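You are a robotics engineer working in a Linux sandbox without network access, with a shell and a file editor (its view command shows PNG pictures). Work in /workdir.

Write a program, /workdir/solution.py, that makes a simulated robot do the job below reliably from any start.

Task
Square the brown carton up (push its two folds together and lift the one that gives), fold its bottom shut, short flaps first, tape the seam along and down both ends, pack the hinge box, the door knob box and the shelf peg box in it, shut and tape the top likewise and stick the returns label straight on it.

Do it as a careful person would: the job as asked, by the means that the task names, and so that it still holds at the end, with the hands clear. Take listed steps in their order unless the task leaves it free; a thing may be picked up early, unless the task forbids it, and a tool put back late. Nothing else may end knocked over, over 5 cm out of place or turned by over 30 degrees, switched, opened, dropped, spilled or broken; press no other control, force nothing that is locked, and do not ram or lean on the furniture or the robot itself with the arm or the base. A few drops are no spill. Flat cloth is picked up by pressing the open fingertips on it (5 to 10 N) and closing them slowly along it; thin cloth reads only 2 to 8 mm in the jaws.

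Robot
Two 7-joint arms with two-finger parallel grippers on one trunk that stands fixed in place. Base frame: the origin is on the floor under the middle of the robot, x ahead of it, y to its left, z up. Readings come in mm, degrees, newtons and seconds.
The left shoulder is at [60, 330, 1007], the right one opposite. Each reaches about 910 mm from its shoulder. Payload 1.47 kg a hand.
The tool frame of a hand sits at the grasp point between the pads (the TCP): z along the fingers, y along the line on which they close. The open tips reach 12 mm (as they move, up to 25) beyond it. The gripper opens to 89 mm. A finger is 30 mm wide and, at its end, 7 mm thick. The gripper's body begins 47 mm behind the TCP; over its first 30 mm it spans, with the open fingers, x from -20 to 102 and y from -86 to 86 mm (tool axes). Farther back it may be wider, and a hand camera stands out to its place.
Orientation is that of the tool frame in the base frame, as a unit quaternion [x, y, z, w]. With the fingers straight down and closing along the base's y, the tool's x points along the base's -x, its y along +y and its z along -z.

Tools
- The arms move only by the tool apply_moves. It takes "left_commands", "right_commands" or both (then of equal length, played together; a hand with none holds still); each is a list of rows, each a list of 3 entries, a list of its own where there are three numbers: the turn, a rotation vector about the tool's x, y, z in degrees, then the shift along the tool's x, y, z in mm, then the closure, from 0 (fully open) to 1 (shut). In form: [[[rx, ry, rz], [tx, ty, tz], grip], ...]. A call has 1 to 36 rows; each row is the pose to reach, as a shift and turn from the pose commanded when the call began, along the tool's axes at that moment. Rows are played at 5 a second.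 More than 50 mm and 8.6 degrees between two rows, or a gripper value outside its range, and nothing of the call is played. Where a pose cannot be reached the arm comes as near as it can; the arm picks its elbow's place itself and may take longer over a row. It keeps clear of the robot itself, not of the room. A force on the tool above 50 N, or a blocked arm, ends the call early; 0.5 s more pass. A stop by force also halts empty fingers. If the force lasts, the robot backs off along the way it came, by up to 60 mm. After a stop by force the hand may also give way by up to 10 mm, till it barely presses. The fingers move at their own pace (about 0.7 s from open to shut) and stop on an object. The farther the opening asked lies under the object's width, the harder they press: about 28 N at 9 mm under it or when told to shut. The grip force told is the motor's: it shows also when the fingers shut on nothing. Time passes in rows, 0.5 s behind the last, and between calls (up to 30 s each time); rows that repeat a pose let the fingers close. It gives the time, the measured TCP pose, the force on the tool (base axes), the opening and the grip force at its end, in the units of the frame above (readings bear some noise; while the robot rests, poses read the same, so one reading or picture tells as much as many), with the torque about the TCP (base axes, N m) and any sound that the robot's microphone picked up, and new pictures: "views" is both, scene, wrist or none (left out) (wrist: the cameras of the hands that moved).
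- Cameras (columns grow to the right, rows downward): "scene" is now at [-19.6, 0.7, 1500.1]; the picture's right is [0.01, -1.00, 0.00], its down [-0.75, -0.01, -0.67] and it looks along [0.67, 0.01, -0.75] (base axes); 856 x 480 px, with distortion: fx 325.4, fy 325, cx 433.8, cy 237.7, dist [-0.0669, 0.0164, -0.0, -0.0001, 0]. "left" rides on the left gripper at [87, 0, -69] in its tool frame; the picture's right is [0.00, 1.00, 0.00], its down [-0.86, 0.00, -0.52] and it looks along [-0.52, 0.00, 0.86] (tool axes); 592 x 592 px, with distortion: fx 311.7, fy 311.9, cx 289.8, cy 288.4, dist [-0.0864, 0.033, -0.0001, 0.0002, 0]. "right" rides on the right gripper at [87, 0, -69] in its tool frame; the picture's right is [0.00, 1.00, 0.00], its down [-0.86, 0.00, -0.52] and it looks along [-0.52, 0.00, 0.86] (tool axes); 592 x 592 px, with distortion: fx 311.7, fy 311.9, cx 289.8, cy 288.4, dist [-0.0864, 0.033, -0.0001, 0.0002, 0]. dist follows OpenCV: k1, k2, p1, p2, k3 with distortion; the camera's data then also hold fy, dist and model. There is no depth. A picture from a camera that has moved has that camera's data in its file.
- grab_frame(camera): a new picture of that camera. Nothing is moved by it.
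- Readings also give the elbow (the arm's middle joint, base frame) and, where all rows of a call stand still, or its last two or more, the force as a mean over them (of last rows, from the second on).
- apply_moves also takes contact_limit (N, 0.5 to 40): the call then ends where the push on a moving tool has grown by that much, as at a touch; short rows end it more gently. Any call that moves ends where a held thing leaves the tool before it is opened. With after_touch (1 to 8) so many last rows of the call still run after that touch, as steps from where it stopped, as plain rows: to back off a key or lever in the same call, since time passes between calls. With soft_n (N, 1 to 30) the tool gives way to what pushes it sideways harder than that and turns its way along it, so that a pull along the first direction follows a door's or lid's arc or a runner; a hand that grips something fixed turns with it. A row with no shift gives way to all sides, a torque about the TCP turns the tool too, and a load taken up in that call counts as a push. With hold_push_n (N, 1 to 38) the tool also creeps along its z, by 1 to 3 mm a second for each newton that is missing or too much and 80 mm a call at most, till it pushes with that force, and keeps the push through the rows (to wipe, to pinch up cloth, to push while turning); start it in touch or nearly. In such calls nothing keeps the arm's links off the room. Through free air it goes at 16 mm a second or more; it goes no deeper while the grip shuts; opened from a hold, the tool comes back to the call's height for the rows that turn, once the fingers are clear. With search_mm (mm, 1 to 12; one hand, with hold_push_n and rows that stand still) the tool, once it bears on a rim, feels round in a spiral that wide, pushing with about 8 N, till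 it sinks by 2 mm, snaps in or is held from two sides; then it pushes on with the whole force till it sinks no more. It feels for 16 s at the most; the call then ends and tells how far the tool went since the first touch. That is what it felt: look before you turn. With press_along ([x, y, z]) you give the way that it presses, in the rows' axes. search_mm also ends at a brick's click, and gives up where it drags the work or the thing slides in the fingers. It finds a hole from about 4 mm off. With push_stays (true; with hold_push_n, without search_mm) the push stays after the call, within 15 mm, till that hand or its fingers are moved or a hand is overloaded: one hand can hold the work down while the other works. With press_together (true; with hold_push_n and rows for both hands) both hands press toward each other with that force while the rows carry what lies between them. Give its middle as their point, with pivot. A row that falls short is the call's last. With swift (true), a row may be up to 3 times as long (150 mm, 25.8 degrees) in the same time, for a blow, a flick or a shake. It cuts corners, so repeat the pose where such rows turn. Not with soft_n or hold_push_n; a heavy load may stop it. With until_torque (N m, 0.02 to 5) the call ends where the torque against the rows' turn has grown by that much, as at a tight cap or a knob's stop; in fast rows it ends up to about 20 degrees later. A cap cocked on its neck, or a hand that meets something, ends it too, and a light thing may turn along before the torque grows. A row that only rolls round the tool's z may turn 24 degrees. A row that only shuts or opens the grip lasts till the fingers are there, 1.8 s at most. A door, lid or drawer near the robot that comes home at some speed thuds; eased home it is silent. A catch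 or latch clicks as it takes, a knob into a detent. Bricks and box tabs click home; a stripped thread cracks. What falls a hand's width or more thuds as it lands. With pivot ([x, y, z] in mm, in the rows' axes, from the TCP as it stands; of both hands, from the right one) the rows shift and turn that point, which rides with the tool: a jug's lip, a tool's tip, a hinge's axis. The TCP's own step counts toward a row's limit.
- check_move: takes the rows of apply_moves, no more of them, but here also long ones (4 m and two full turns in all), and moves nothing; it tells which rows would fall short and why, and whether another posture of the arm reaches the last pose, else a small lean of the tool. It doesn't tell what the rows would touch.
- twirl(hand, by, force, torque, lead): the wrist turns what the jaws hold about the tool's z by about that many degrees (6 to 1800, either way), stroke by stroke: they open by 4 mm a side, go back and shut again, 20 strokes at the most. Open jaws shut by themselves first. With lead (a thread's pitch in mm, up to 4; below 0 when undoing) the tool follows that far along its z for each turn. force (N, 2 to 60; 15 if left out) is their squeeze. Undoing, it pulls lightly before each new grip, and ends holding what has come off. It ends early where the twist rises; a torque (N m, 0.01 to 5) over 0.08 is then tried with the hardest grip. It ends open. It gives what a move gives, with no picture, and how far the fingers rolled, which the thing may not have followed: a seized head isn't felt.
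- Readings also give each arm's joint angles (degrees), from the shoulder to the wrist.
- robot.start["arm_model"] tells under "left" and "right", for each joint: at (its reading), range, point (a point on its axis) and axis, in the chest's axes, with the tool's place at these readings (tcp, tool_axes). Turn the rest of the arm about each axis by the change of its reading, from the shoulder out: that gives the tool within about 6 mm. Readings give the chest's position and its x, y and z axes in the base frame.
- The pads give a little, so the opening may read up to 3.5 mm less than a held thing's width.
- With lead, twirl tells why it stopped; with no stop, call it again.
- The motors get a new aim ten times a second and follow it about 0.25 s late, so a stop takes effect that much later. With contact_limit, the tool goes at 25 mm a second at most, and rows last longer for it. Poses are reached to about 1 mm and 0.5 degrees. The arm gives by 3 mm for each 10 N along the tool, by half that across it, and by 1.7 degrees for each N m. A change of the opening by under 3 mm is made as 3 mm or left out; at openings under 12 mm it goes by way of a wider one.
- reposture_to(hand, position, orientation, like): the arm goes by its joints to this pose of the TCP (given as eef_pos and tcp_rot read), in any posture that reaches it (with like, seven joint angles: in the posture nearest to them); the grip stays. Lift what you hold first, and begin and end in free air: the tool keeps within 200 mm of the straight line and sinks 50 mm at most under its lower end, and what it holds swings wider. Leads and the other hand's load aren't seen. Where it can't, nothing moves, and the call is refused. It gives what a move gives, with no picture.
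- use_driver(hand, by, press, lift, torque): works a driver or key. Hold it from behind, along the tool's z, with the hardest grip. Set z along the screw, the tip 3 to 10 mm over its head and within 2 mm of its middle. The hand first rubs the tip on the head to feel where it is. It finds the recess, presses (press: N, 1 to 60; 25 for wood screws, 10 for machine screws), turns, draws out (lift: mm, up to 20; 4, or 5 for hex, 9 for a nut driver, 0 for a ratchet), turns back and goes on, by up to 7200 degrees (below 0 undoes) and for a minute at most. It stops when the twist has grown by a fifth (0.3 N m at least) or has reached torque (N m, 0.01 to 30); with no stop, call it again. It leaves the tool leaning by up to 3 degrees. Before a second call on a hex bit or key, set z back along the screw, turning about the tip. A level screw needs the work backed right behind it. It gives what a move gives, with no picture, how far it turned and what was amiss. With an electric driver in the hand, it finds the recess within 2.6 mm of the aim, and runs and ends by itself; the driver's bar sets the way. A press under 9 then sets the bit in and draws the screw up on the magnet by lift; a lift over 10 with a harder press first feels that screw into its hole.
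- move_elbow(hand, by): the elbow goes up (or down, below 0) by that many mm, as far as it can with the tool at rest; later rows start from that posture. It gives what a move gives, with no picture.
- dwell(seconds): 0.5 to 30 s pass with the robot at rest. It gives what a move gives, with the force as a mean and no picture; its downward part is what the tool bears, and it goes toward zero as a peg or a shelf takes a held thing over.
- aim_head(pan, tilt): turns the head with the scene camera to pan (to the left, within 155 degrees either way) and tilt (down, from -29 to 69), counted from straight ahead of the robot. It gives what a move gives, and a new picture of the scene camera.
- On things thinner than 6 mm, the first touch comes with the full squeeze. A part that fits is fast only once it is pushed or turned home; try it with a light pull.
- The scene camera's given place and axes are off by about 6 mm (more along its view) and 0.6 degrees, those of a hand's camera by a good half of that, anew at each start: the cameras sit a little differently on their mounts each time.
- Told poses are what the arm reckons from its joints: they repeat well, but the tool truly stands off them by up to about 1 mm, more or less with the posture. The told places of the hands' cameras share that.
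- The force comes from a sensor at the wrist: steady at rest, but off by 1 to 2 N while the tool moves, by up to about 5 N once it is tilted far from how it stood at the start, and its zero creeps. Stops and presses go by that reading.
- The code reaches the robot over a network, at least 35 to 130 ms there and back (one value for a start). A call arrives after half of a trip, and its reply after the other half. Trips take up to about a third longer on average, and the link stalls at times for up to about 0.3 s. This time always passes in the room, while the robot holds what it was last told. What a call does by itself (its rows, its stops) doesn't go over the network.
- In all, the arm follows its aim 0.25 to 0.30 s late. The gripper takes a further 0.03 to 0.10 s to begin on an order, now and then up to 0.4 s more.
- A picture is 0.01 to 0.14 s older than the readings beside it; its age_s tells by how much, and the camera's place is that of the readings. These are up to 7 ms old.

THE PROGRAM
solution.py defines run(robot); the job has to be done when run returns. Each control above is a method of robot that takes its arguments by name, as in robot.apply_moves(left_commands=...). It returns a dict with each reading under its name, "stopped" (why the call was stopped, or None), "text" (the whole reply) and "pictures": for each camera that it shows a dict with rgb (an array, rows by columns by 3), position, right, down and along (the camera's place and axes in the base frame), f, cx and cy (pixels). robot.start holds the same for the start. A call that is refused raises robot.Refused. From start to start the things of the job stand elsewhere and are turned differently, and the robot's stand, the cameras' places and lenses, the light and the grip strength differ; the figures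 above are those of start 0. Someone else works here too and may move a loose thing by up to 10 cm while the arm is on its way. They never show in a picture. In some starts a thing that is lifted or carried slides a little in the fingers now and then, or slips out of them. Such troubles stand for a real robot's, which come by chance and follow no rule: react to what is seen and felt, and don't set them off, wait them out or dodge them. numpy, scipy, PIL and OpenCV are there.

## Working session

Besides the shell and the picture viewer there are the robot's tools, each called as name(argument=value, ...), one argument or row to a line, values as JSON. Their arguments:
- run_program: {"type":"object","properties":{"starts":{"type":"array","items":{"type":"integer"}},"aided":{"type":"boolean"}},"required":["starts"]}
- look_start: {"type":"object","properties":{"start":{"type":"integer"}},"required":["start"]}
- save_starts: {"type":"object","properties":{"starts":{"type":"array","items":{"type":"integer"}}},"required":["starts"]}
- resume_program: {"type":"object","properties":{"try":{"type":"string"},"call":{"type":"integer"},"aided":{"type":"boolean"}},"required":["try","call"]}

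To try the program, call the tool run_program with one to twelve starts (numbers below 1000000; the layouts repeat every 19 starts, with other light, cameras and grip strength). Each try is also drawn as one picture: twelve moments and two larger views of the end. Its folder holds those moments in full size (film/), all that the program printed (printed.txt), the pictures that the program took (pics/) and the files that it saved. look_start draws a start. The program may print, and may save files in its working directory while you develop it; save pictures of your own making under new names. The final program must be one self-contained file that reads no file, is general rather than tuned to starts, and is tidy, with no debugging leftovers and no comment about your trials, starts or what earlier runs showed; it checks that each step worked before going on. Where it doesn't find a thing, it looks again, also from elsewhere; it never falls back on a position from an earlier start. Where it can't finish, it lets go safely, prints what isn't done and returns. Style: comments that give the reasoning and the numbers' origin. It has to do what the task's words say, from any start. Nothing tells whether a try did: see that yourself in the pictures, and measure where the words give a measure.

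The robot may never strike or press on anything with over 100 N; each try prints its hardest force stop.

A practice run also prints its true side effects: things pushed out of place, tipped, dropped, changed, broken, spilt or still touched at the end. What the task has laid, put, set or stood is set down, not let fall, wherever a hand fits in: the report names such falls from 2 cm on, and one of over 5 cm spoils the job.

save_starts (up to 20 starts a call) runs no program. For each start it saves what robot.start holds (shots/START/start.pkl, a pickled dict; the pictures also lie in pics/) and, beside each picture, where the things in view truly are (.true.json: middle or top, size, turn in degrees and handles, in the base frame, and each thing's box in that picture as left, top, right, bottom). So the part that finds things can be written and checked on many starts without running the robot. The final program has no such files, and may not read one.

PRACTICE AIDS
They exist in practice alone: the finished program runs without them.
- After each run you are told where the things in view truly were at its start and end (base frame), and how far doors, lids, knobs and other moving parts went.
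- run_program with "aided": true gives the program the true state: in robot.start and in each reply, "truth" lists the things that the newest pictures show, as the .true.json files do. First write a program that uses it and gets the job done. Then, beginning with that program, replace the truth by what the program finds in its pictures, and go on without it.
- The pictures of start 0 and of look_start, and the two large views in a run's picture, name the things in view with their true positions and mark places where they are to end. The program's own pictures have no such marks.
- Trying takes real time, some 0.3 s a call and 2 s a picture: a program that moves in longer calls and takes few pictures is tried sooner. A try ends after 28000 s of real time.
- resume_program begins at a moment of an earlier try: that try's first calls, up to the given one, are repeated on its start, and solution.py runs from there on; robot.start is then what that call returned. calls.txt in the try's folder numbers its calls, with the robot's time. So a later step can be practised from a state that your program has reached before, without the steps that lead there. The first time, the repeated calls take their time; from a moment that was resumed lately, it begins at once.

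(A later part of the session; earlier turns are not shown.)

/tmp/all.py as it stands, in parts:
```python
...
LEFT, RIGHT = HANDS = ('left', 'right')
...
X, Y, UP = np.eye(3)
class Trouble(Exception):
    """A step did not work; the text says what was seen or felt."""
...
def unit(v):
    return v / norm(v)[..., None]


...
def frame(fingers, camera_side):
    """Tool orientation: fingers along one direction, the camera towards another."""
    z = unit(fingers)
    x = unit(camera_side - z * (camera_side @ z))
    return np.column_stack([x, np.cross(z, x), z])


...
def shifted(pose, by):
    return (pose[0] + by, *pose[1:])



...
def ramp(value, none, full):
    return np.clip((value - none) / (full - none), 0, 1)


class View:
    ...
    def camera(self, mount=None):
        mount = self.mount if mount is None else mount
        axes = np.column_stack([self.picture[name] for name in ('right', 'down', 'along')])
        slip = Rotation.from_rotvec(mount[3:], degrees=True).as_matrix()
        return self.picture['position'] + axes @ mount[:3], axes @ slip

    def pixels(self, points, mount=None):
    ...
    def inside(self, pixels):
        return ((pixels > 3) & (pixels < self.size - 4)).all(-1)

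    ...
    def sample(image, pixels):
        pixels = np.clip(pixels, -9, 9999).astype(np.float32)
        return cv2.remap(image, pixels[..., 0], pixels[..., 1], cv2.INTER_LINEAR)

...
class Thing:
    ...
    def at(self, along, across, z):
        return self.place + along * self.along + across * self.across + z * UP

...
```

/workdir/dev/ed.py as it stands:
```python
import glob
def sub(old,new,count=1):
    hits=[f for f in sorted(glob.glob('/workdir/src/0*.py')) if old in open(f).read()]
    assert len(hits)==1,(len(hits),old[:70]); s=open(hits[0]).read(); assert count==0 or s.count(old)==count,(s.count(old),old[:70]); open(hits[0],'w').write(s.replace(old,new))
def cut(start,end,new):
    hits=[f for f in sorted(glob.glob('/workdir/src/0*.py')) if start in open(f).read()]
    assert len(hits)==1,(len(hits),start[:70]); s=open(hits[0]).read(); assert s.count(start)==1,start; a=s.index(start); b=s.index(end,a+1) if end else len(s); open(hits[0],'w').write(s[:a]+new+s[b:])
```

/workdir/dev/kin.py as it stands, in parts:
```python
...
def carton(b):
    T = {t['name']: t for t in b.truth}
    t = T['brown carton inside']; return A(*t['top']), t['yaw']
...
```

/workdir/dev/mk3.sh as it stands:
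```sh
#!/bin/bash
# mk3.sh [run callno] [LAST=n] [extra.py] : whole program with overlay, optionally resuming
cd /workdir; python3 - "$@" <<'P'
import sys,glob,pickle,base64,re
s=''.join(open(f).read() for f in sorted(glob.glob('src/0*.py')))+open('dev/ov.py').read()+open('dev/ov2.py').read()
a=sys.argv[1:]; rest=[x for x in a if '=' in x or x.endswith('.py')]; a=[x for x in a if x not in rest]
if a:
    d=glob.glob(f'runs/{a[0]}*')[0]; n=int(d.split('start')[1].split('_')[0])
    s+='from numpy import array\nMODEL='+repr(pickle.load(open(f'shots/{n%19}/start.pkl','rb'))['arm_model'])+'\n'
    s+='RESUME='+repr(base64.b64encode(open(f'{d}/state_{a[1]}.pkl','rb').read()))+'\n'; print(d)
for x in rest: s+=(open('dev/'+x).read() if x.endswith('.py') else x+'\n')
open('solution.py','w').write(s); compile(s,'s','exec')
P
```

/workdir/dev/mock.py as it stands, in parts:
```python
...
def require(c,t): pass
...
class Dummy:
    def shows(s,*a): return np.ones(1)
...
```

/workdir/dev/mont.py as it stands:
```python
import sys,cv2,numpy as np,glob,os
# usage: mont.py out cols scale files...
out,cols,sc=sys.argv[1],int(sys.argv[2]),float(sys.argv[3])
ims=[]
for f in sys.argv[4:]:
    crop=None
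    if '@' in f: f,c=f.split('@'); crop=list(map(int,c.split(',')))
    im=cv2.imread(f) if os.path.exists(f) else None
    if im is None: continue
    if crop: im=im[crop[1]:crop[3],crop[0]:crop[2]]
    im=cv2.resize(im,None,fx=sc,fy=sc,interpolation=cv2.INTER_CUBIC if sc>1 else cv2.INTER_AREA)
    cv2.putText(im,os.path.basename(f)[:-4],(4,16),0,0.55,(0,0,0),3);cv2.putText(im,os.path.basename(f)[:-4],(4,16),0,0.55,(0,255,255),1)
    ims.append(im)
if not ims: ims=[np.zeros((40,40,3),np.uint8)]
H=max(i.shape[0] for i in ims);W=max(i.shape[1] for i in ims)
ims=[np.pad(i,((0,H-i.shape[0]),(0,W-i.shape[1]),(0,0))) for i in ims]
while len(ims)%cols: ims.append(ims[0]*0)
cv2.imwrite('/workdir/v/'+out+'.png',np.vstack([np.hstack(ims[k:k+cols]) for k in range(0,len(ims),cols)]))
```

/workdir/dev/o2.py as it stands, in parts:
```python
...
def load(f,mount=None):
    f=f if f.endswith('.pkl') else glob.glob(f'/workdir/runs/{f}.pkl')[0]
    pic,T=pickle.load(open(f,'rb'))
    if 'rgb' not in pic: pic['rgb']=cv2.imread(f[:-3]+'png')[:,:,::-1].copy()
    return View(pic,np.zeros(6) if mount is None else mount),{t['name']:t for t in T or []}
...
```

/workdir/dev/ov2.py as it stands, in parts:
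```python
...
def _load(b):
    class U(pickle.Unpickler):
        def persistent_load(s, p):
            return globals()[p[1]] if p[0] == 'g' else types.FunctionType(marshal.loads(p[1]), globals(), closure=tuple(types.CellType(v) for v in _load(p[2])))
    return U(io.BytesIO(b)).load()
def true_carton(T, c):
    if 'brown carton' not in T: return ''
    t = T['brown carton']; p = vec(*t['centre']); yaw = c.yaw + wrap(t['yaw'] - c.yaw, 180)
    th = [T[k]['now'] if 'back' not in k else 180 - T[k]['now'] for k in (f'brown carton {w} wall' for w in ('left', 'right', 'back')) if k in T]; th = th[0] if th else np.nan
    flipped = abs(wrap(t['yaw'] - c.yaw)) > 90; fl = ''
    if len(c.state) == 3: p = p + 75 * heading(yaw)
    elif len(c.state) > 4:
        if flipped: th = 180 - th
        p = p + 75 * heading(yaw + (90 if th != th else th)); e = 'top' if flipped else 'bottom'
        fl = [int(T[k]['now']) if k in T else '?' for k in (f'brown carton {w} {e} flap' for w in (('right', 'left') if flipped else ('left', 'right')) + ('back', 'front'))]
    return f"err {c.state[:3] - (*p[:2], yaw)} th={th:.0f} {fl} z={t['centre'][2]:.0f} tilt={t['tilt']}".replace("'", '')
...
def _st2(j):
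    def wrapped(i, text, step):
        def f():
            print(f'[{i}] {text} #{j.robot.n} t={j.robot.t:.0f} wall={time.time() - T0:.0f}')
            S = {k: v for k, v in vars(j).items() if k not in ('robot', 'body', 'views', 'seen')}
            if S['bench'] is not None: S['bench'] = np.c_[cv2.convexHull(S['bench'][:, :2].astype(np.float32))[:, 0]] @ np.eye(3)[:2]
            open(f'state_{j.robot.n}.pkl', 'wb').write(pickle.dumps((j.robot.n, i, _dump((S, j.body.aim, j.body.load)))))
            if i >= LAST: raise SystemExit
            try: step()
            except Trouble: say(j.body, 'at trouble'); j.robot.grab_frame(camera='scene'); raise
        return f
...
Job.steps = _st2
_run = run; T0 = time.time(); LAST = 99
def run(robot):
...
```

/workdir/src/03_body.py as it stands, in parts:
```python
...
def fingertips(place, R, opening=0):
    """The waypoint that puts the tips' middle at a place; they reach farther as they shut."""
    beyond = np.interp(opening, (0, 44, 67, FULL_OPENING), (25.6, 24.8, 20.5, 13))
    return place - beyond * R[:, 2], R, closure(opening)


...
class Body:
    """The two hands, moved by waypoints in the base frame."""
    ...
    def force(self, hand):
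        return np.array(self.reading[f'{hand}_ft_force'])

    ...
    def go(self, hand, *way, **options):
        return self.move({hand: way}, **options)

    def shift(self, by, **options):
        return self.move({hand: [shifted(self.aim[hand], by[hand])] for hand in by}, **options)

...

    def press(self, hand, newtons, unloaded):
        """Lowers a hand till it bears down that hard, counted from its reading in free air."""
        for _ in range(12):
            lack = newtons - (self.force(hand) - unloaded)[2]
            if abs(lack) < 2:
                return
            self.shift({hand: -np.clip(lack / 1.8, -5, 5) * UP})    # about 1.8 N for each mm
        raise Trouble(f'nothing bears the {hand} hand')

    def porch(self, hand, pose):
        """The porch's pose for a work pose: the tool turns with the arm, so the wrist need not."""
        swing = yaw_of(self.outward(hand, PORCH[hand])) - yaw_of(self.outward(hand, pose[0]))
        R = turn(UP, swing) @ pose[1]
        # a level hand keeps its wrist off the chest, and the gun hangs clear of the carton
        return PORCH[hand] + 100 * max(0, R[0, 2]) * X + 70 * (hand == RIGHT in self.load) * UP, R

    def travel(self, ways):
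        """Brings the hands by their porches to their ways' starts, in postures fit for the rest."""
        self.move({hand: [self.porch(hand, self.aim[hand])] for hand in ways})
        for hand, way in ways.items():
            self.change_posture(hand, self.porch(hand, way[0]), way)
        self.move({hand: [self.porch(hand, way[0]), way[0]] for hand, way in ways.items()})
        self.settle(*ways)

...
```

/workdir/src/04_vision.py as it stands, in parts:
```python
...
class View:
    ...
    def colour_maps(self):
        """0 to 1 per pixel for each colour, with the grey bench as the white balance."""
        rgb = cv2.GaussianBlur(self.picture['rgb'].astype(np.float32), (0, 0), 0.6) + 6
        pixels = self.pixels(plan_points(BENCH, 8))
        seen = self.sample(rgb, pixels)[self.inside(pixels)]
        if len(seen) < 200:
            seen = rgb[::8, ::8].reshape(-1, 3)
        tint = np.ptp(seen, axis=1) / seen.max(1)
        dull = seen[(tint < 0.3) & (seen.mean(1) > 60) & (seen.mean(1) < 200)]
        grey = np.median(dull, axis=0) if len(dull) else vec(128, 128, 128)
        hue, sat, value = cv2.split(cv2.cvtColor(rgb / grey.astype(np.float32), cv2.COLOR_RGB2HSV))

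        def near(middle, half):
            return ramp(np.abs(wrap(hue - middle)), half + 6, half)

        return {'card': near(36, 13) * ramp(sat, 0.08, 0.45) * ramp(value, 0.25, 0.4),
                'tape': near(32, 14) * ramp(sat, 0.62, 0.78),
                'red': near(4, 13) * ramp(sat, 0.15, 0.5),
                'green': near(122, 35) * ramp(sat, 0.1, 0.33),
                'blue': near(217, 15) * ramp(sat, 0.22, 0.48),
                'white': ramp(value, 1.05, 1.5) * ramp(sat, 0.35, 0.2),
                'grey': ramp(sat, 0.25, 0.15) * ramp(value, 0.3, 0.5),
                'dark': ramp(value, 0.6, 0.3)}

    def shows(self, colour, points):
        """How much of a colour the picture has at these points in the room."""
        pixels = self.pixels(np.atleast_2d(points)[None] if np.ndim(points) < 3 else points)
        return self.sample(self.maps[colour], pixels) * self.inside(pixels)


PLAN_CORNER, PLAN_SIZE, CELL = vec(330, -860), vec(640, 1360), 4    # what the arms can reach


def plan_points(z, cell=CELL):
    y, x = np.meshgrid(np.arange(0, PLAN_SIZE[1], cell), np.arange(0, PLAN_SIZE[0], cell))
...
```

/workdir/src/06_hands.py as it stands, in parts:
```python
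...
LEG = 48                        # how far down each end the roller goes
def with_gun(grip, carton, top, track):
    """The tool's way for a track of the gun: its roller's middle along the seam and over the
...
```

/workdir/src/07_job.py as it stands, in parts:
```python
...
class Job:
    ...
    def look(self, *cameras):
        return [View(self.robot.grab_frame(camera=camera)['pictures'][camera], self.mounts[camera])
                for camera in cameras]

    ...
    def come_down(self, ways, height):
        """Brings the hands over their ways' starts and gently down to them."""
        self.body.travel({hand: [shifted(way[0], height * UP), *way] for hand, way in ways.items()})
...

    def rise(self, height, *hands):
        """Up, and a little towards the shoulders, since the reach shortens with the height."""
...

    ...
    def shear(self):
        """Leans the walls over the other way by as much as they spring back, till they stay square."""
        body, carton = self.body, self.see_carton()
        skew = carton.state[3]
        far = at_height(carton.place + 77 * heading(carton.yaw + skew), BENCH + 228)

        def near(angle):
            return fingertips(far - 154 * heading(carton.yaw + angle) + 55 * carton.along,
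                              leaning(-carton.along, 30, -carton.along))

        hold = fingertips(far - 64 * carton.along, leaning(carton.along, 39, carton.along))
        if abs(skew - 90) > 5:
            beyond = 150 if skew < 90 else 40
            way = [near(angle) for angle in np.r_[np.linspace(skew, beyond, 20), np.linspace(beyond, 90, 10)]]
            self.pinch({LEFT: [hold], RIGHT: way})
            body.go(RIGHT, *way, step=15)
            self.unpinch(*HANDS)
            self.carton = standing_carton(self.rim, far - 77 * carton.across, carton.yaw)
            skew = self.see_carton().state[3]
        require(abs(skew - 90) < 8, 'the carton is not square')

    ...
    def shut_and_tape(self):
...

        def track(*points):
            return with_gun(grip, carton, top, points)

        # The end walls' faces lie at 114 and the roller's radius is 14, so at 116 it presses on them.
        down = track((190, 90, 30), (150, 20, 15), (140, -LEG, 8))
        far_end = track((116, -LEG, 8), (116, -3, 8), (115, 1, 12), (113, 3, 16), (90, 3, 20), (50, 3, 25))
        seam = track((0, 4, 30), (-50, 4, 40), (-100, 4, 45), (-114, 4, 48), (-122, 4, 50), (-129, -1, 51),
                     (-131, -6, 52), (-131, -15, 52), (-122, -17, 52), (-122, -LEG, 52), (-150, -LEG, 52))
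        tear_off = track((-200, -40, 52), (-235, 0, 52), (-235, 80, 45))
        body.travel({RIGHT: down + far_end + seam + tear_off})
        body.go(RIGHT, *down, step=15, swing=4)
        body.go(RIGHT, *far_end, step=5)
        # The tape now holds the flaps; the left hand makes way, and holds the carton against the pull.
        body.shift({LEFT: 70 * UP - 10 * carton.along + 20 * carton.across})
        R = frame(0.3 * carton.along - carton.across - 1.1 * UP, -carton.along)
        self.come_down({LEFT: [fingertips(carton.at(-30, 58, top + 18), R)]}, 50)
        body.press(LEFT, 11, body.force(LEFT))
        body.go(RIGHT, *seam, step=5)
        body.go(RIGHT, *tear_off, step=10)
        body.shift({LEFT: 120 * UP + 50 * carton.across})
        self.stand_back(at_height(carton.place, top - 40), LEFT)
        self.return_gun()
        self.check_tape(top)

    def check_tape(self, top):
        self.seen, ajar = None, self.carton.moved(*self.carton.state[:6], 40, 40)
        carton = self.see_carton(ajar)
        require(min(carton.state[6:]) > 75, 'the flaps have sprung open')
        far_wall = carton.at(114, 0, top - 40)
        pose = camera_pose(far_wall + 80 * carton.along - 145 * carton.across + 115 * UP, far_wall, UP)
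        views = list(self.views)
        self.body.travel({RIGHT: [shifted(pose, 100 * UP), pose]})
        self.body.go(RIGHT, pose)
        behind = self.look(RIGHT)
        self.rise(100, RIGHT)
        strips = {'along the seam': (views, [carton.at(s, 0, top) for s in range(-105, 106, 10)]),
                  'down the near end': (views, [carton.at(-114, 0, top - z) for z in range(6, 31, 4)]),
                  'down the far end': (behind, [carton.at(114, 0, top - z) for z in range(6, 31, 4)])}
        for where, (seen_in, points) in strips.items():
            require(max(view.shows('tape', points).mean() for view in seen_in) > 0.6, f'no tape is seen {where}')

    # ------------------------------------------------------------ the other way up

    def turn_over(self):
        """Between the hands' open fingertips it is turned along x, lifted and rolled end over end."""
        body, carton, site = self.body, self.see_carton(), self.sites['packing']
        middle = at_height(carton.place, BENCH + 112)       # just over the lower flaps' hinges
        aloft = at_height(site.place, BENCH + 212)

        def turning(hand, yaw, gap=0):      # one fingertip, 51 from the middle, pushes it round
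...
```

resume_program(
  try="058_start0",
  call=101,
  aided=true,
)

```text
start 0: the program ran to its end; ended at 737 s after 261 calls; force stops 0; side effects: none; picture: runs/059_start0/film.png
truly, at the start (base frame, mm): brown carton middle [629.0, -155.0, 722.0], turned -90.0 degrees; hinge box middle [530.0, 106.0, 738.0], turned -142.0 degrees; brown carton inside top [584.0, -155.0, 798.0], turned -90.0 degrees; door knob box middle [532.0, 223.0, 739.0], turned 119.0 degrees; shelf peg box middle [667.0, 103.0, 735.0], turned 161.0 degrees; returns label middle [791.0, 58.0, 795.0], turned -121.0 degrees; brown carton back bottom flap middle [539.0, -305.0, 731.0], turned to 0.0 degrees (shut 90.0, open 0.0); brown carton front bottom flap middle [540.0, -155.0, 722.0], turned to 0.0 degrees (shut 90.0, open 0.0); brown carton left bottom flap middle [544.0, -120.0, 728.0], turned to 0.0 degrees (shut 90.0, open 0.0); brown carton back wall middle [628.0, -305.0, 731.0], turned to 178.0 degrees (shut 90.0, open 0.0); brown carton left wall middle [629.0, -120.0, 728.0], turned to 2.0 degrees (shut 90.0, open 0.0)
truly, at the end (base frame, mm): brown carton middle [571.0, -225.0, 846.0], turned -34.0 degrees; hinge box middle [530.0, 106.0, 738.0], turned -142.0 degrees; brown carton inside top [613.0, -161.0, 891.0], turned -34.0 degrees; door knob box middle [532.0, 223.0, 739.0], turned 119.0 degrees; shelf peg box middle [667.0, 103.0, 735.0], turned 161.0 degrees; returns label middle [791.0, 58.0, 795.0], turned -121.0 degrees; brown carton right bottom flap middle [678.0, -203.0, 892.0], turned to 92.3 degrees (shut 90.0, open 0.0); brown carton front bottom flap middle [592.0, -193.0, 897.0], turned to 90.3 degrees (shut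 90.0, open 0.0); brown carton right wall middle [709.0, -225.0, 846.0], turned to 87.4 degrees (shut 90.0, open 0.0); brown carton back bottom flap middle [640.0, -133.0, 897.0], turned to 90.3 degrees (shut 90.0, open 0.0); brown carton left bottom flap middle [554.0, -123.0, 892.0], turned to 91.7 degrees (shut 90.0, open 0.0); brown carton right top flap middle [709.0, -225.0, 762.0], turned to 0.8 degrees (shut 90.0, open 0.0); brown carton back wall middle [662.0, -101.0, 846.0], turned to 92.6 degrees (shut 90.0, open 0.0); brown carton front top flap middle [571.0, -224.0, 758.0], turned to 1.3 degrees (shut 90.0, open 0.0); brown carton left wall middle [523.0, -101.0, 846.0], turned to 87.4 degrees (shut 90.0, open 0.0); brown carton back top flap middle [661.0, -102.0, 758.0], turned to 1.1 degrees (shut 90.0, open 0.0)
truly, parts that move: brown carton back bottom flap turns from 90 (shut) to 0 (open) degrees: 0 at the start, -7.2 to 90.4 on the way, 90.3 at the end; brown carton front bottom flap turns from 90 (shut) to 0 (open) degrees: 0 at the start, 0 to 90.4 on the way, 90.3 at the end; brown carton left bottom flap turns from 90 (shut) to 0 (open) degrees: 0 at the start, -0.1 to 168.4 on the way, 91.7 at the end; brown carton back wall turns from 90 (shut) to 0 (open) degrees: 178 at the start, 78.9 to 178 on the way, 92.6 at the end; brown carton left wall turns from 90 (shut) to 0 (open) degrees: 2 at the start, 2 to 101.1 on the way, 87.4 at the end; brown carton back top flap turns from 90 (shut) to 0 (open) degrees: 0 at the start, -1 to 2.5 on the way, 1.1 at the end; brown carton front top flap turns from 90 (shut) to 0 (open) degrees: 0 at the start, -0.6 to 2.6 on the way, 1.3 at the end; brown carton left top flap turns from 90 (shut) to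 0 (open) degrees: 0 at the start, -1.4 to 0 on the way, -1.2 at the end
```

```bash
cd /workdir; dev/L 170 | grep -v hops | sed 's/  */ /g'
```

```text
runs/059_start0
[6] folding the bottom's short flaps #101 t=0 wall=230
 see #106 m=0.73 [ 604 -173 -40 90 1 3 1 2] d=0/0 err [0.9 0.8 0.4] th=90 [0, 0, 0, 0] z=846 tilt=90
 STRAIN #111 r 0.8 [-16 -14 -17 116 44 81 -91]
 see #125 m=0.63 [ 604 -170 -40 89 97 96 2 0] d=3/0 err [ 2.8 2.8 -0.6] th=87 [102, 103, 0, 0] z=846 tilt=90
 see #125 m=0.62 [ 604 -170 -40 89 98 97 2 0] d=0/0 err [ 2.8 2.8 -0.6] th=87 [102, 103, 0, 0] z=846 tilt=90
[7] shutting and taping the bottom #125 t=236 wall=281
 see #142 m=0.62 [ 608 -166 -34 87 95 84 89 85] d=6/1 err [-1.5 3.7 0.6] th=87 [93, 93, 90, 90] z=846 tilt=90
 again #145 red m=0.60 [ 571.8 -590.6 10.1] moved 4
 #173 heard: snap
 see #191 m=0.60 [ 613 -165 -34 87 95 85 89 87] d=4/-0 err [1.9 3.2 0.6] th=87 [92, 92, 90, 90] z=846 tilt=90
 at trouble #196 t=398 |l p=[ 450. 150. 1130.] e=[0.1 0. 0. ] F=[-0.2 1. -0.4] |r p=[ 682. -330. 983.] e=[ 0.2 1.8 -0.4] F=[0.1 0.6 0. ]
Trouble in shutting and taping the bottom: no tape is seen down the far end
[7] shutting and taping the bottom #201 t=402 wall=543
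 see #206 m=0.59 [ 613 -166 -35 88 93 82 88 88] d=0/-0 err [2. 2.7 0.1] th=87 [92, 92, 90, 90] z=846 tilt=90
 see #223 m=0.60 [ 610 -165 -34 87 95 86 85 87] d=3/-3 err [-1.8 3.7 0.8] th=87 [92, 92, 90, 90] z=846 tilt=90
 #253 heard: snap
 see #271 m=0.60 [ 615 -163 -34 86 94 85 89 87] d=6/1 err [1.7 2.9 0.4] th=87 [91, 92, 90, 90] z=846 tilt=90
 at trouble #276 t=567 |l p=[ 449. 151. 1130.] e=[ 0.1 -0.1 0.6] F=[-0.7 1.1 0. ] |r p=[ 688. -328. 983.] e=[ 0.8 0.2 -0.4] F=[ 0. 0.5 -0.1]
Trouble in shutting and taping the bottom: no tape is seen down the far end
[7] shutting and taping the bottom #281 t=571 wall=827
 see #286 m=0.60 [ 616 -163 -34 87 81 84 88 87] d=1/-0 err [ 2.1 2.5 -0. ] th=87 [91, 92, 90, 90] z=846 tilt=90
 see #304 m=0.59 [ 612 -163 -34 87 95 84 84 87] d=4/-4 err [-1.5 2.9 0.4] th=87 [91, 92, 90, 90] z=846 tilt=90
 again #307 red m=0.56 [ 572. -589.2 10. ] moved 1
 #334 heard: snap
 see #352 m=0.60 [ 617 -162 -34 87 82 84 89 87] d=5/0 err [1.7 2.8 0.5] th=87 [91, 92, 90, 90] z=846 tilt=90
 at trouble #357 t=733 |l p=[ 450. 150. 1130.] e=[0.5 0.3 0. ] F=[-0.6 1.1 -0.4] |r p=[ 691. -326. 982.] e=[ 1.8 0.6 -0.5] F=[ 0.3 0.4 -0.7]
Trouble in shutting and taping the bottom: no tape is seen down the far end
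Not done: shutting and taping the bottom; turning it over; spreading its flaps; packing the hinge box; packing the door knob box; packing the shelf peg box; turning the c
end wall 1112
```

```bash
cd /workdir; cd runs/059_start0; ls 019*.png 018*.png | tr '\n' ' '; python3 ../../dev/mont.py a 3 0.8 $(ls 0189_left.png 0190_right.png 019[2-6]_right.png)
```

```text
0189_left.png 0190_right.png 0191_scene.png 0195_right.png 0197_scene.png 
```

View /workdir/v/a.png

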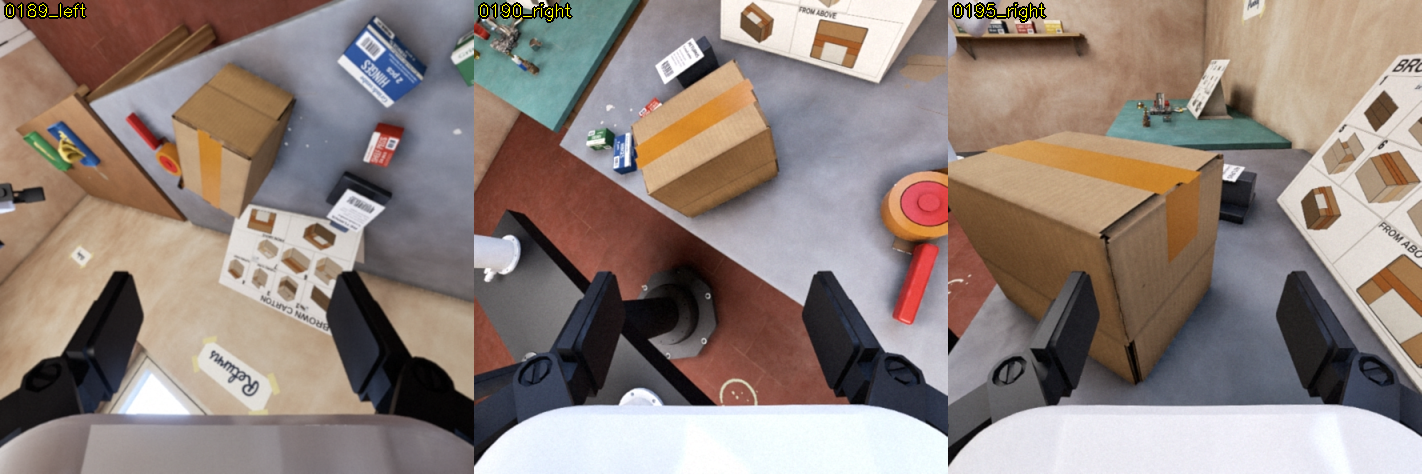

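```bash
cd /workdir/runs/059_start0; python3 ../../dev/mont.py a 3 2.6 0189_left.png@190,70,390,280 0191_scene.png@360,130,560,340 0195_right.png@160,150,360,360; cat >> ../../dev/o2.py <<'E'
import io,marshal,types
_s=open('/workdir/dev/ov2.py').read(); exec(_s[:_s.index('def true_carton')])
def fitrec(run,n):
    d=glob.glob(f'/workdir/runs/{run}*')[0]; exp,riv,c,names,M=_load(open(f'{d}/{n:04d}_fit.pkl','rb').read())
    return exp,riv,c,[load(f'{d}/{k}.pkl',M[k[5:]])[0] for k in names],M,d
E
cd /workdir; cat > /tmp/a.py <<'E'
exec(open('/workdir/dev/o2.py').read())
exp,riv,c,V,M,d=fitrec('059',191); V.append(load(d+'/0195_right.pkl',M['right'])[0])
def hsv(v,P):
    px=v.pixels(np.array(P)[None]); rgb=v.sample(v.picture['rgb'].astype(np.float32),px)[0].mean(0); return rgb.round().astype(int), round(v.shows('tape',P).mean(),2)
for v in V:
    print('top', hsv(v,[c.at(s,0,899) for s in (-50,0,50)]),hsv(v,[c.at(s,50,899) for s in (-50,0,50)]))
    for e in (-114,114): print(' end',e, hsv(v,[c.at(e,0,899-z) for z in (12,20,28)]),hsv(v,[c.at(e,50,899-z) for z in (12,20,28)]))
E
python3 /tmp/a.py
```

```text
top (array([199, 139,  72]), np.float32(0.21)) (array([188, 158, 125]), np.float32(0.0))
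 end -114 (array([157, 120,  79]), np.float32(0.0)) (array([146, 110,  71]), np.float32(0.0))
 end 114 (array([199, 145,  90]), np.float32(0.0)) (array([185, 155, 124]), np.float32(0.0))
top (array([215, 139,  49]), np.float32(0.88)) (array([207, 170, 132]), np.float32(0.0))
 end -114 (array([214, 142,  52]), np.float32(0.78)) (array([183, 147, 116]), np.float32(0.0))
 end 114 (array([145, 114,  94]), np.float32(0.0)) (array([165, 137, 114]), np.float32(0.0))
top (array([246, 208, 198]), np.float32(0.0)) (array([217, 177, 134]), np.float32(0.0))
 end -114 (array([175, 132,  87]), np.float32(0.0)) (array([164, 122,  77]), np.float32(0.0))
 end 114 (array([248, 214, 208]), np.float32(0.0)) (array([222, 182, 140]), np.float32(0.0))
top (array([204, 143,  68]), np.float32(0.3)) (array([190, 158, 127]), np.float32(0.0))
 end -114 (array([198, 162, 118]), np.float32(0.0)) (array([203, 154,  94]), np.float32(0.0))
 end 114 (array([148,  94,  46]), np.float32(0.33)) (array([134, 107,  83]), np.float32(0.0))
```

View /workdir/v/a.png

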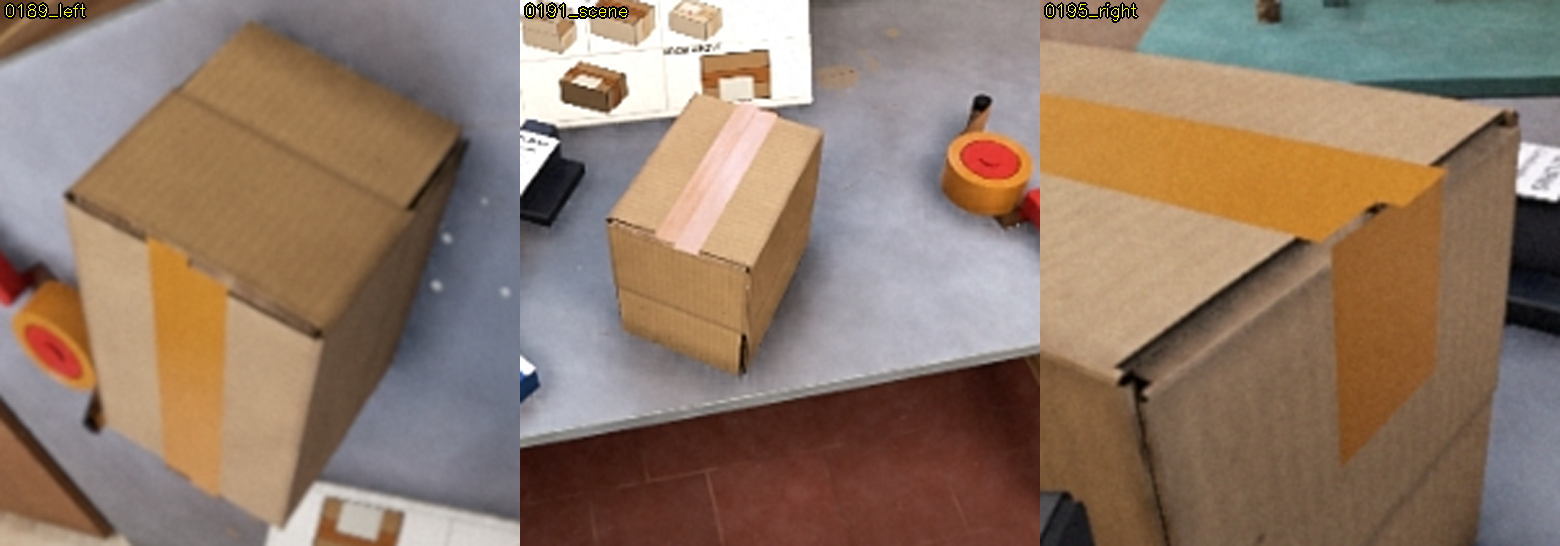

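```bash
cd /workdir; for r in 050 052; do echo $r; grep -E "^(out|press|z |edge|s |anchor|off)" runs/${r}_start0/log.txt | sed -E 's/ q \[[^]]*\]//; s/ +/ /g' | cut -c1-130; done; for e in 18 19 20; do echo "-- e$e"; cat dev/e$e.py | cut -c1-200; done; sed -n 160,178p runs/059_start0/calls.txt | tr '\n' ';'
```

```text
050
out F [-0.1 0.2 -4.2] err [ 1.5 -0.1 -0. ] FL [-1.8 2.3 6.5] 
press F [ 4.1 0.4 -4.2] err [ 3.9 -1. 1.6] FL [-1.8 2.3 6.5] heard: rip
z 0 F [ 4.4 0. -4.4] err [ 3.8 -1.4 0.8] FL [-2.2 2.4 6.8] heard: snap, rip, rip
edge F [ 2.9 0.2 -0.3] err [ 3.7 -0.4 3.1] FL [-1.6 2.3 6.3] heard: rip
s 50 F [1.3 0.1 6.4] err [2.6 1.3 9. ] FL [-1.6 0.5 3.5] heard: rip
052
-- e18
def run(robot):
    b = Bot(robot); b.grip['left'] = 1
    c, yaw = A(600, -125, 899), -34
    e = rot(UP, yaw) @ A(1, 0, 0); d = -e; l = np.cross(UP, e)
    print(robot.start['text'])
    b.go('right', b.cmd['right'][0] - 25 * e, step=10); b.snap('left'); b.say('a')
    b.go('right', b.cmd['right'][0] + 130 * UP, step=20); b.snap('left'); b.say('b')
    b.go('right', A(560, -480, 1170), step=30); b.snap('left'); b.say('c'); show(b)
    b.go('left', b.cmd['left'][0] + UP * 120 + 30 * l)
    p, R = look_pose(c - 112 * e - A(0, 0, 30), e - .6 * l - .5 * UP, 260, UP)
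    b.repost('left', p + UP * 120, R); b.go('left', p); b.snap('left')
    b.go('left', p + UP * 150)
    p, R = look_pose(c + 112 * e - A(0, 0, 30), -.35 * e - l - 1.2 * UP, 260, e)
    b.repost('left', p + UP * 50, R); b.snap('left')
-- e19
def run(robot):
    b = Bot(robot); b.grip['left'] = 1
    c, yaw = A(600, -125, 899), -34
    e = rot(UP, yaw) @ A(1, 0, 0); d = -e; l = np.cross(UP, e)
    def rep(tag, pic=None):
        print(tag, 'F', b.force('right') @ np.column_stack([e, l, UP]), extra(b))
        if pic: b.snap(pic)
    b.go('right', b.cmd['right'][0] - 25 * e, step=10); rep('out', 'left')
    for k in range(7):
        b.go('right', b.cmd['right'][0] + 19 * UP, step=20); rep('up', 'left')
-- e20
def run(robot):
    b = Bot(robot); b.grip['left'] = 1
    c, yaw = A(597, -125, 899), -34
    e = rot(UP, yaw) @ A(1, 0, 0); d = -e; l = np.cross(UP, e)
    gp, gR = A(35.3, -.2, .2), grip_in_gun(47, 35)[1]
    at = lambda s, z, beta: (*tool_for(c + e * s + UP * z, gun_R(d, beta), gp, gR), 1)
    def blade(s, z, beta):
        o = gun_R(d, beta) @ A(10.5, -25, 0); return at(s + o @ e, z + o[2], beta)
    def rep(tag, pic=None):
        print(tag, 'F', b.force('right') @ np.column_stack([e, l, UP]), 'err', (b.pose('right')[0] - b.cmd['right'][0]) @ np.column_stack([e, l, UP]), extra(b))
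        if pic: b.snap(pic)
    rep('start', 'left')
    b.go('right', *at(-134, -20, 52), step=5); rep('off')
    b.go('right', *blade(-124, -36, 50), step=5); rep('down', 'left')
    for be in (44, 38, 32, 26, 20):
        b.go('right', *blade(-119, -36, be), turn=2); rep(f'beta {be}', 'left')
    for s, z in ((-116, -36), (-113, -36), (-113, -42), (-130, -45)):
        b.go('right', *blade(s, z, 24), step=4); rep(f'pull {z}', 'left')
160 318.7 s apply_moves;161 320.8 s apply_moves;162 322.4 s reposture_to;163 325.6 s apply_moves;164 329.0 s apply_moves;165 329.9 s apply_moves;166 330.7 s apply_moves;167 331.5 s apply_moves;168 332.4 s apply_moves;169 333.2 s apply_moves;170 341.0 s apply_moves;171 348.9 s apply_moves;172 350.1 s apply_moves;173 355.1 s apply_moves;174 356.4 s apply_moves;175 358.5 s apply_moves;176 360.7 s apply_moves;177 363.7 s apply_moves;178 365.6 s reposture_to;
```

```bash
cd /workdir; for r in 036 037 038 039 040 041 042 043 051 053; do [ -f runs/${r}_start0/log.txt ] && { echo $r; grep -E "F " runs/${r}_start0/log.txt | sed -E 's/ q \[[^]]*\]//; s/ +/ /g' | cut -c1-110 | head -24; }; done
```

```text
036
end F [-0. 0.2 1.5] err [1. 1.2 2. ] M [-0.31, -0.24, -0.02] q4 146.8 
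edge F [-0.1 0.3 -3.8] err [ 1.3 1.6 -0.2] M [0.15, 0.33, -0.04] q4 148.3 
z -15 F [-0.4 0.4 -3.8] err [1. 1.9 0.7] M [0.19, 0.35, -0.02] q4 148.4 
press F [-4.7 -0. -2.2] err [-1.2 2.3 1.2] M [0.34, 0.68, -0.14] q4 148.4 
z -38 F [-5.8 0.6 -1.9] err [-1.1 2.8 1. ] M [0.41, 0.77, -0.16] q4 149.0 
off F [-0. 0.4 -3.9] err [ 2. 1.5 -0.3] M [0.16, 0.34, -0.02] q4 149.3 
down F [-0.1 0. -4. ] err [ 2.8 1.6 -0.2] M [0.16, 0.31, -0.01] q4 149.3 
beta 44 F [ 0. 0.1 -3.8] err [2.3 1.4 1.3] M [0.13, 0.29, -0.04] q4 148.9 
beta 38 F [-0.2 0.1 -4. ] err [1.9 1.7 1.6] M [0.14, 0.27, -0.02] q4 147.9 
beta 32 F [-0.1 0.3 -4. ] err [1.7 2.4 2.5] M [0.09, 0.24, -0.04] q4 146.3 
beta 26 F [-2.1 0.1 -2.8] err [0.5 2.4 2.5] M [0.11, 0.4, -0.1] q4 144.3 
beta 20 F [-5.7 0.2 1. ] err [-1.3 1.9 5.3] M [0.22, 0.72, -0.17] q4 141.8 
beta 14 F [-8.5 -0.6 4.7] err [-3. 2.7 8. ] M [0.38, 0.92, -0.08] q4 138.6 
pull -43 F [-7.7 -0.2 6. ] err [-2.3 3.2 9.5] M [0.24, 0.73, -0.11] q4 138.8 
pull -45 F [-4.8 0.3 2.4] err [-0.3 2.2 6.8] M [0.17, 0.4, -0.05] q4 139.8 
pull -50 F [-2.3 0.7 -0.8] err [0.7 1.7 3.9] M [0.14, 0.31, -0.01] q4 141.0 
pull -60 F [ 0. 0.1 -4. ] err [1.7 1.8 2.6] M [0.08, 0.18, -0.01] q4 142.5 
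037
038
out F [-0.2 0.2 -3.7] 
up F [-0.4 0.6 -3.9] 
up F [-0.3 0.3 -3.8] 
up F [ 0.2 0.5 -4. ] 
up F [-0.3 0.3 -3.8] 
up F [-0.1 0.4 -4. ] heard: snap
up F [ 0. 0.1 -3.5] 
up F [-0.1 0.4 -3.7] 
039
start F [-4.7 -0. -2.2] err [0. 0. 0.] heard: rip
off F [-0.6 0.9 -3.4] err [ 2.5 -0.3 -0.7] 
down F [-0.1 0.2 -3.9] err [ 2.5 -0.1 -0.8] 
beta 44 F [-0.1 0.1 -4. ] err [ 2.6 -0.2 -0.6] 
beta 38 F [-0.1 0.4 -3.8] err [ 2. 0.2 -0.3] 
beta 32 F [ 0. 0. -3.5] err [ 2.1 -0.2 0.2] 
beta 26 F [-1.9 0.2 -3. ] err [1.5 0.4 0.4] 
beta 20 F [-5.8 -0. 0.4] err [-0.3 -0.1 2.3] 
pull -36 F [-4.3 0.8 -0.1] err [0. 0.3 2.4] 
pull -36 F [-7.7 -0. 1.9] err [-1.5 1.2 2.9] 
pull -42 F [-10.5 0.5 6.9] err [-3.4 2. 6.7] 
pull -45 F [-0.1 0.4 -3.6] err [2.6 0.1 0.1] 
040
041
042
043
051
anchor F [0.4 0.3 7.3] err [1.5 1.1 8.9] FL [-5. 0.9 11.6] 
s 0 F [0.5 0.6 5.5] err [0.2 1.9 6.9] FL [-5.3 1.2 11.6] heard: rip, rip
s -50 F [0.7 0.1 2.6] err [0.3 1. 5.9] FL [-4.1 0.9 11. ] heard: rip, rip
s -100 F [0.7 0.2 2.6] err [0.8 0.6 5.2] FL [-5.1 0.8 11.8] heard: rip, rip
s -114 F [0.4 0. 3.5] err [0.4 0.5 4.2] FL [-4.8 0.9 11.6] 
edge F [ 0. 0.3 -4.2] err [0.7 1.6 0.1] FL [-4.9 1.2 11.8] 
press F [-3.9 0.2 -3.5] err [-1.6 1.6 0.1] FL [-4. 0.8 11.5] heard: rip
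z -55 F [-3.9 0.2 -2.9] err [-1.7 1.7 0.6] FL [-3.3 0.7 11.2] heard: rip, snap, rip
off F [ 0.2 0.1 -4.2] err [1.4 1.3 0. ] FL [-3.5 0.6 11.3] 
off F [-0.1 0.2 -4.3] err [ 1.7 1.6 -0.2] FL [-2.9 0.9 11.1] 
off F [-0.3 0.3 -4.2] err [1. 1.5 0.8] FL [-3.2 0.7 11.3] heard: snap
off F [-0. 0.2 -4.1] err [0.7 1.1 0.2] FL [-3.6 0.6 11.5] 
053
```

```bash
cd /workdir; cat > /tmp/a.py <<'E'
exec(open('/workdir/dev/o2.py').read())
exp,riv,c,V,M,d=fitrec('059',191); v=load(d+'/0195_right.pkl',M['right'])[0]
c.state[:2]-=(1.9,3.2)
rgb=v.picture['rgb'].astype(np.float32)
for z in range(40,70,3):
    p=v.sample(rgb,v.pixels(np.array([[c.at(114,t,899-z) for t in range(-36,37,6)]])))[0]; print(z,(100*p[:,2]/p[:,0]).astype(int))
E
python3 /tmp/a.py
python3 - <<'E'
exec(open('/workdir/dev/ed.py').read())
cut('    def press(self','    def porch','''    def press(self, hand, newtons, unloaded, way=-UP):
        """Moves a hand on till it pushes that hard, counted from its reading in free air."""
        for _ in range(12):
            lack = newtons + (self.force(hand) - unloaded) @ way
            if abs(lack) < 1.5:
                return
            self.shift({hand: np.clip(lack / 1.8, -5, 5) * way})    # about 1.8 N for each mm
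        raise Trouble(f'the {hand} hand finds nothing to press on')

''')
sub('''                'tape': near(32, 14) * ramp(sat, 0.62, 0.78),
''','')
sub('''        return self.sample(self.maps[colour], pixels) * self.inside(pixels)
''','''        return self.sample(self.maps[colour], pixels) * self.inside(pixels)

    def warmth(self, points):
        """The logarithm of red over blue at these points, which neither shade nor exposure changes."""
        rgb = self.sample(self.picture['rgb'].astype(np.float32) + 6, self.pixels(np.array([points])))[0]
        return np.log(rgb[:, 0] / rgb[:, 2])
''')
cut('''        def track(*points):''','''        body.shift({LEFT: 120 * UP + 50 * carton.across})''','''        def track(*points):
            return with_gun(grip, carton, top, points)

        def roll_on_wall(way, inward):
            """The tape sticks only where the roller presses, so it feels for each end wall."""
            body.press(RIGHT, 5.5, body.force(RIGHT), inward)
            felt = body.aim[RIGHT][0] - way[0][0]
            body.go(RIGHT, *[shifted(pose, felt) for pose in way], step=5)
            return felt

        down = track((190, 90, 30), (150, 20, 15), (140, -LEG, 8), (126, -LEG, 8))
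        far_end = track((116, -LEG, 8), (116, -3, 8), (115, 1, 12), (113, 3, 16), (90, 3, 20), (50, 3, 25))
        seam = track((0, 4, 30), (-50, 4, 40), (-100, 4, 45), (-114, 4, 48), (-122, 4, 50), (-130, -1, 51),
                     (-134, -6, 52), (-134, -16, 52))
        near_end = track((-122, -16, 52), (-122, -LEG, 52))
        tear_off = track((-150, -LEG, 52), (-200, -40, 52), (-235, 0, 52), (-235, 80, 45))
        body.travel({RIGHT: down + far_end + seam + tear_off})
        body.go(RIGHT, *down, step=15, swing=4)
        felt = roll_on_wall(far_end, -carton.along)
        # The tape now holds the flaps; the left hand makes way, and holds the carton against the roller.
        body.shift({LEFT: 70 * UP - 10 * carton.along + 20 * carton.across})
        R = frame(0.3 * carton.along - carton.across - 1.1 * UP, -carton.along)
        self.come_down({LEFT: [fingertips(carton.at(-30, 58, top + 18), R)]}, 50)
        body.press(LEFT, 11, body.force(LEFT))
        body.go(RIGHT, *[shifted(pose, felt) for pose in seam], step=6)
        roll_on_wall(near_end, carton.along)
        body.go(RIGHT, *tear_off, step=10)
''')
cut('''        views = list(self.views)
''','''    # ------------------------------------------------------------ the other way up''','''        self.body.travel({RIGHT: [shifted(pose, 100 * UP), pose]})
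        self.body.go(RIGHT, pose)
        views = self.views + self.look(RIGHT)
        self.rise(100, RIGHT)
        strips = {'along the seam': (UP, [carton.at(s, 0, top) for s in range(-100, 101, 10)])}
        for end, side in (('near', -1), ('far', 1)):
            strips[f'down the {end} end'] = side * carton.along, [
                carton.at(side * 114, 0, top - z) for z in range(12, 37, 4)]
        for where, (normal, strip) in strips.items():
            # the tape's warmth exceeds the card's by about 0.6, unless it glares
            seen = [view.warmth(strip) - view.warmth(strip + 50 * side * carton.across) > 0.25
                    for view in views for side in (-1, 1) if unit(view.camera()[0] - strip[0]) @ normal > 0.2]
            require(np.any(seen, axis=0).mean() > 0.85, f'no tape is seen {where}')

''')
sub("beyond = 150 if skew < 90 else 40","beyond = 154 if skew < 90 else 45")
sub("require(abs(skew - 90) < 8,","require(abs(skew - 91) < 9,")
E
sed -i "s/except Trouble: say(j.body, 'at trouble'); j.robot.grab_frame(camera='scene'); raise/except Trouble as e:\n                say(j.body, 'at trouble'); j.robot.grab_frame(camera='scene'); TROUBLES.append(e)\n                if len(TROUBLES) > ALLOW: print('TROUBLE', e); raise SystemExit\n                raise/; s/LAST = 99/LAST = 99; ALLOW = 0; TROUBLES = []/" dev/ov2.py
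cat >> dev/ov2.py <<'E'
_pr = Body.press
def _pr2(b, hand, newtons, unloaded, way=-UP):
    p, n = b.aim[hand][0], b.robot.n; _pr(b, hand, newtons, unloaded, way)
    if way[2] == 0 or abs((b.aim[hand][0] - p) @ way) > 30: print(f'  press #{n}+{b.robot.n - n} {hand[0]} went {(b.aim[hand][0] - p) @ way:.1f}')
Body.press = _pr2
E
dev/mk3.sh 058 101
```

```text
40 [61 61 39 27 27 27 27 28 30 33 35 58 62]
43 [60 61 37 26 27 26 29 30 30 31 32 56 60]
46 [61 61 38 26 27 27 28 29 29 30 33 59 61]
49 [60 60 37 27 26 29 31 29 30 32 33 58 60]
52 [61 60 35 29 26 29 28 28 30 32 33 56 61]
55 [59 62 41 27 29 28 30 30 31 31 30 56 61]
58 [58 61 56 40 38 37 35 34 32 34 34 56 61]
61 [58 60 59 60 57 56 54 52 51 47 43 55 61]
64 [61 61 59 60 60 60 60 60 58 58 57 58 60]
67 [61 58 60 60 60 60 57 60 58 59 59 61 59]
runs/058_start0
```

resume_program(
  try="058_start0",
  call=101,
  aided=true,
)

```text
start 0: the program ran to its end; ended at 826 s after 336 calls; force stops 0; side effects: returns gun is still touched; picture: runs/060_start0/film.png
truly, at the start (base frame, mm): brown carton middle [629.0, -155.0, 722.0], turned -90.0 degrees; hinge box middle [530.0, 106.0, 738.0], turned -142.0 degrees; brown carton inside top [584.0, -155.0, 798.0], turned -90.0 degrees; door knob box middle [532.0, 223.0, 739.0], turned 119.0 degrees; shelf peg box middle [667.0, 103.0, 735.0], turned 161.0 degrees; returns label middle [791.0, 58.0, 795.0], turned -121.0 degrees; brown carton back bottom flap middle [539.0, -305.0, 731.0], turned to 0.0 degrees (shut 90.0, open 0.0); brown carton front bottom flap middle [540.0, -155.0, 722.0], turned to 0.0 degrees (shut 90.0, open 0.0); brown carton left bottom flap middle [544.0, -120.0, 728.0], turned to 0.0 degrees (shut 90.0,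 open 0.0); brown carton back wall middle [628.0, -305.0, 731.0], turned to 178.0 degrees (shut 90.0, open 0.0); brown carton left wall middle [629.0, -120.0, 728.0], turned to 2.0 degrees (shut 90.0, open 0.0)
truly, at the end (base frame, mm): brown carton middle [558.0, -230.0, 772.0], turned 138.0 degrees; door knob box middle [637.0, -184.0, 746.0], turned 49.0 degrees; shelf peg box middle [614.0, -166.0, 777.0], turned 51.0 degrees; returns label middle [791.0, 58.0, 795.0], turned -121.0 degrees; red tape gun middle [384.0, 26.0, 1038.0], turned -41.0 degrees; brown carton back top flap middle [630.0, -140.0, 823.0], turned to 90.3 degrees (shut 90.0, open 0.0); brown carton right top flap middle [553.0, -121.0, 819.0], turned to 90.0 degrees (shut 90.0, open 0.0); brown carton back wall middle [655.0, -112.0, 772.0], turned to 92.5 degrees (shut 90.0, open 0.0); brown carton front top flap middle [583.0, -202.0, 823.0], turned to 90.3 degrees (shut 90.0, open 0.0); brown carton left top flap middle [660.0, -221.0, 819.0], turned to 90.6 degrees (shut 90.0, open 0.0); brown carton right wall middle [523.0, -96.0, 772.0], turned to 87.5 degrees (shut 90.0, open 0.0); label feeder middle [813.0, 45.0, 757.0], turned -121.0 degrees; brown carton left wall middle [690.0, -246.0, 772.0], turned to 87.5 degrees (shut 90.0, open 0.0); brown carton left bottom flap middle [660.0, -221.0, 725.0], turned to 89.7 degrees (shut 90.0, open 0.0); carton leaflet middle [1021.0, -165.0, 853.0], turned -93.0 degrees
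truly, parts that move: brown carton back bottom flap turns from 90 (shut) to 0 (open) degrees: 0 at the start, 0 to 90.4 on the way, 90.2 at the end; brown carton front bottom flap turns from 90 (shut) to 0 (open) degrees: 0 at the start, 0 to 90.4 on the way, 90.1 at the end; brown carton left bottom flap turns from 90 (shut) to 0 (open) degrees: 0 at the start, 0 to 165.3 on the way, 89.7 at the end; brown carton back wall turns from 90 (shut) to 0 (open) degrees: 178 at the start, 90.1 to 178 on the way, 92.5 at the end; brown carton left wall turns from 90 (shut) to 0 (open) degrees: 2 at the start, 2 to 89.9 on the way, 87.5 at the end; brown carton right bottom flap turns from 90 (shut) to 0 (open) degrees: 0.3 at the start, 0.3 to 171.4 on the way, 89.8 at the end; brown carton right wall turns from 90 (shut) to 0 (open) degrees: 89.9 at the start, 84.8 to 89.9 on the way, 87.5 at the end; brown carton front top flap turns from 90 (shut) to 0 (open) degrees: -0 at the start, -45.9 to 90.4 on the way, 90.3 at the end
```

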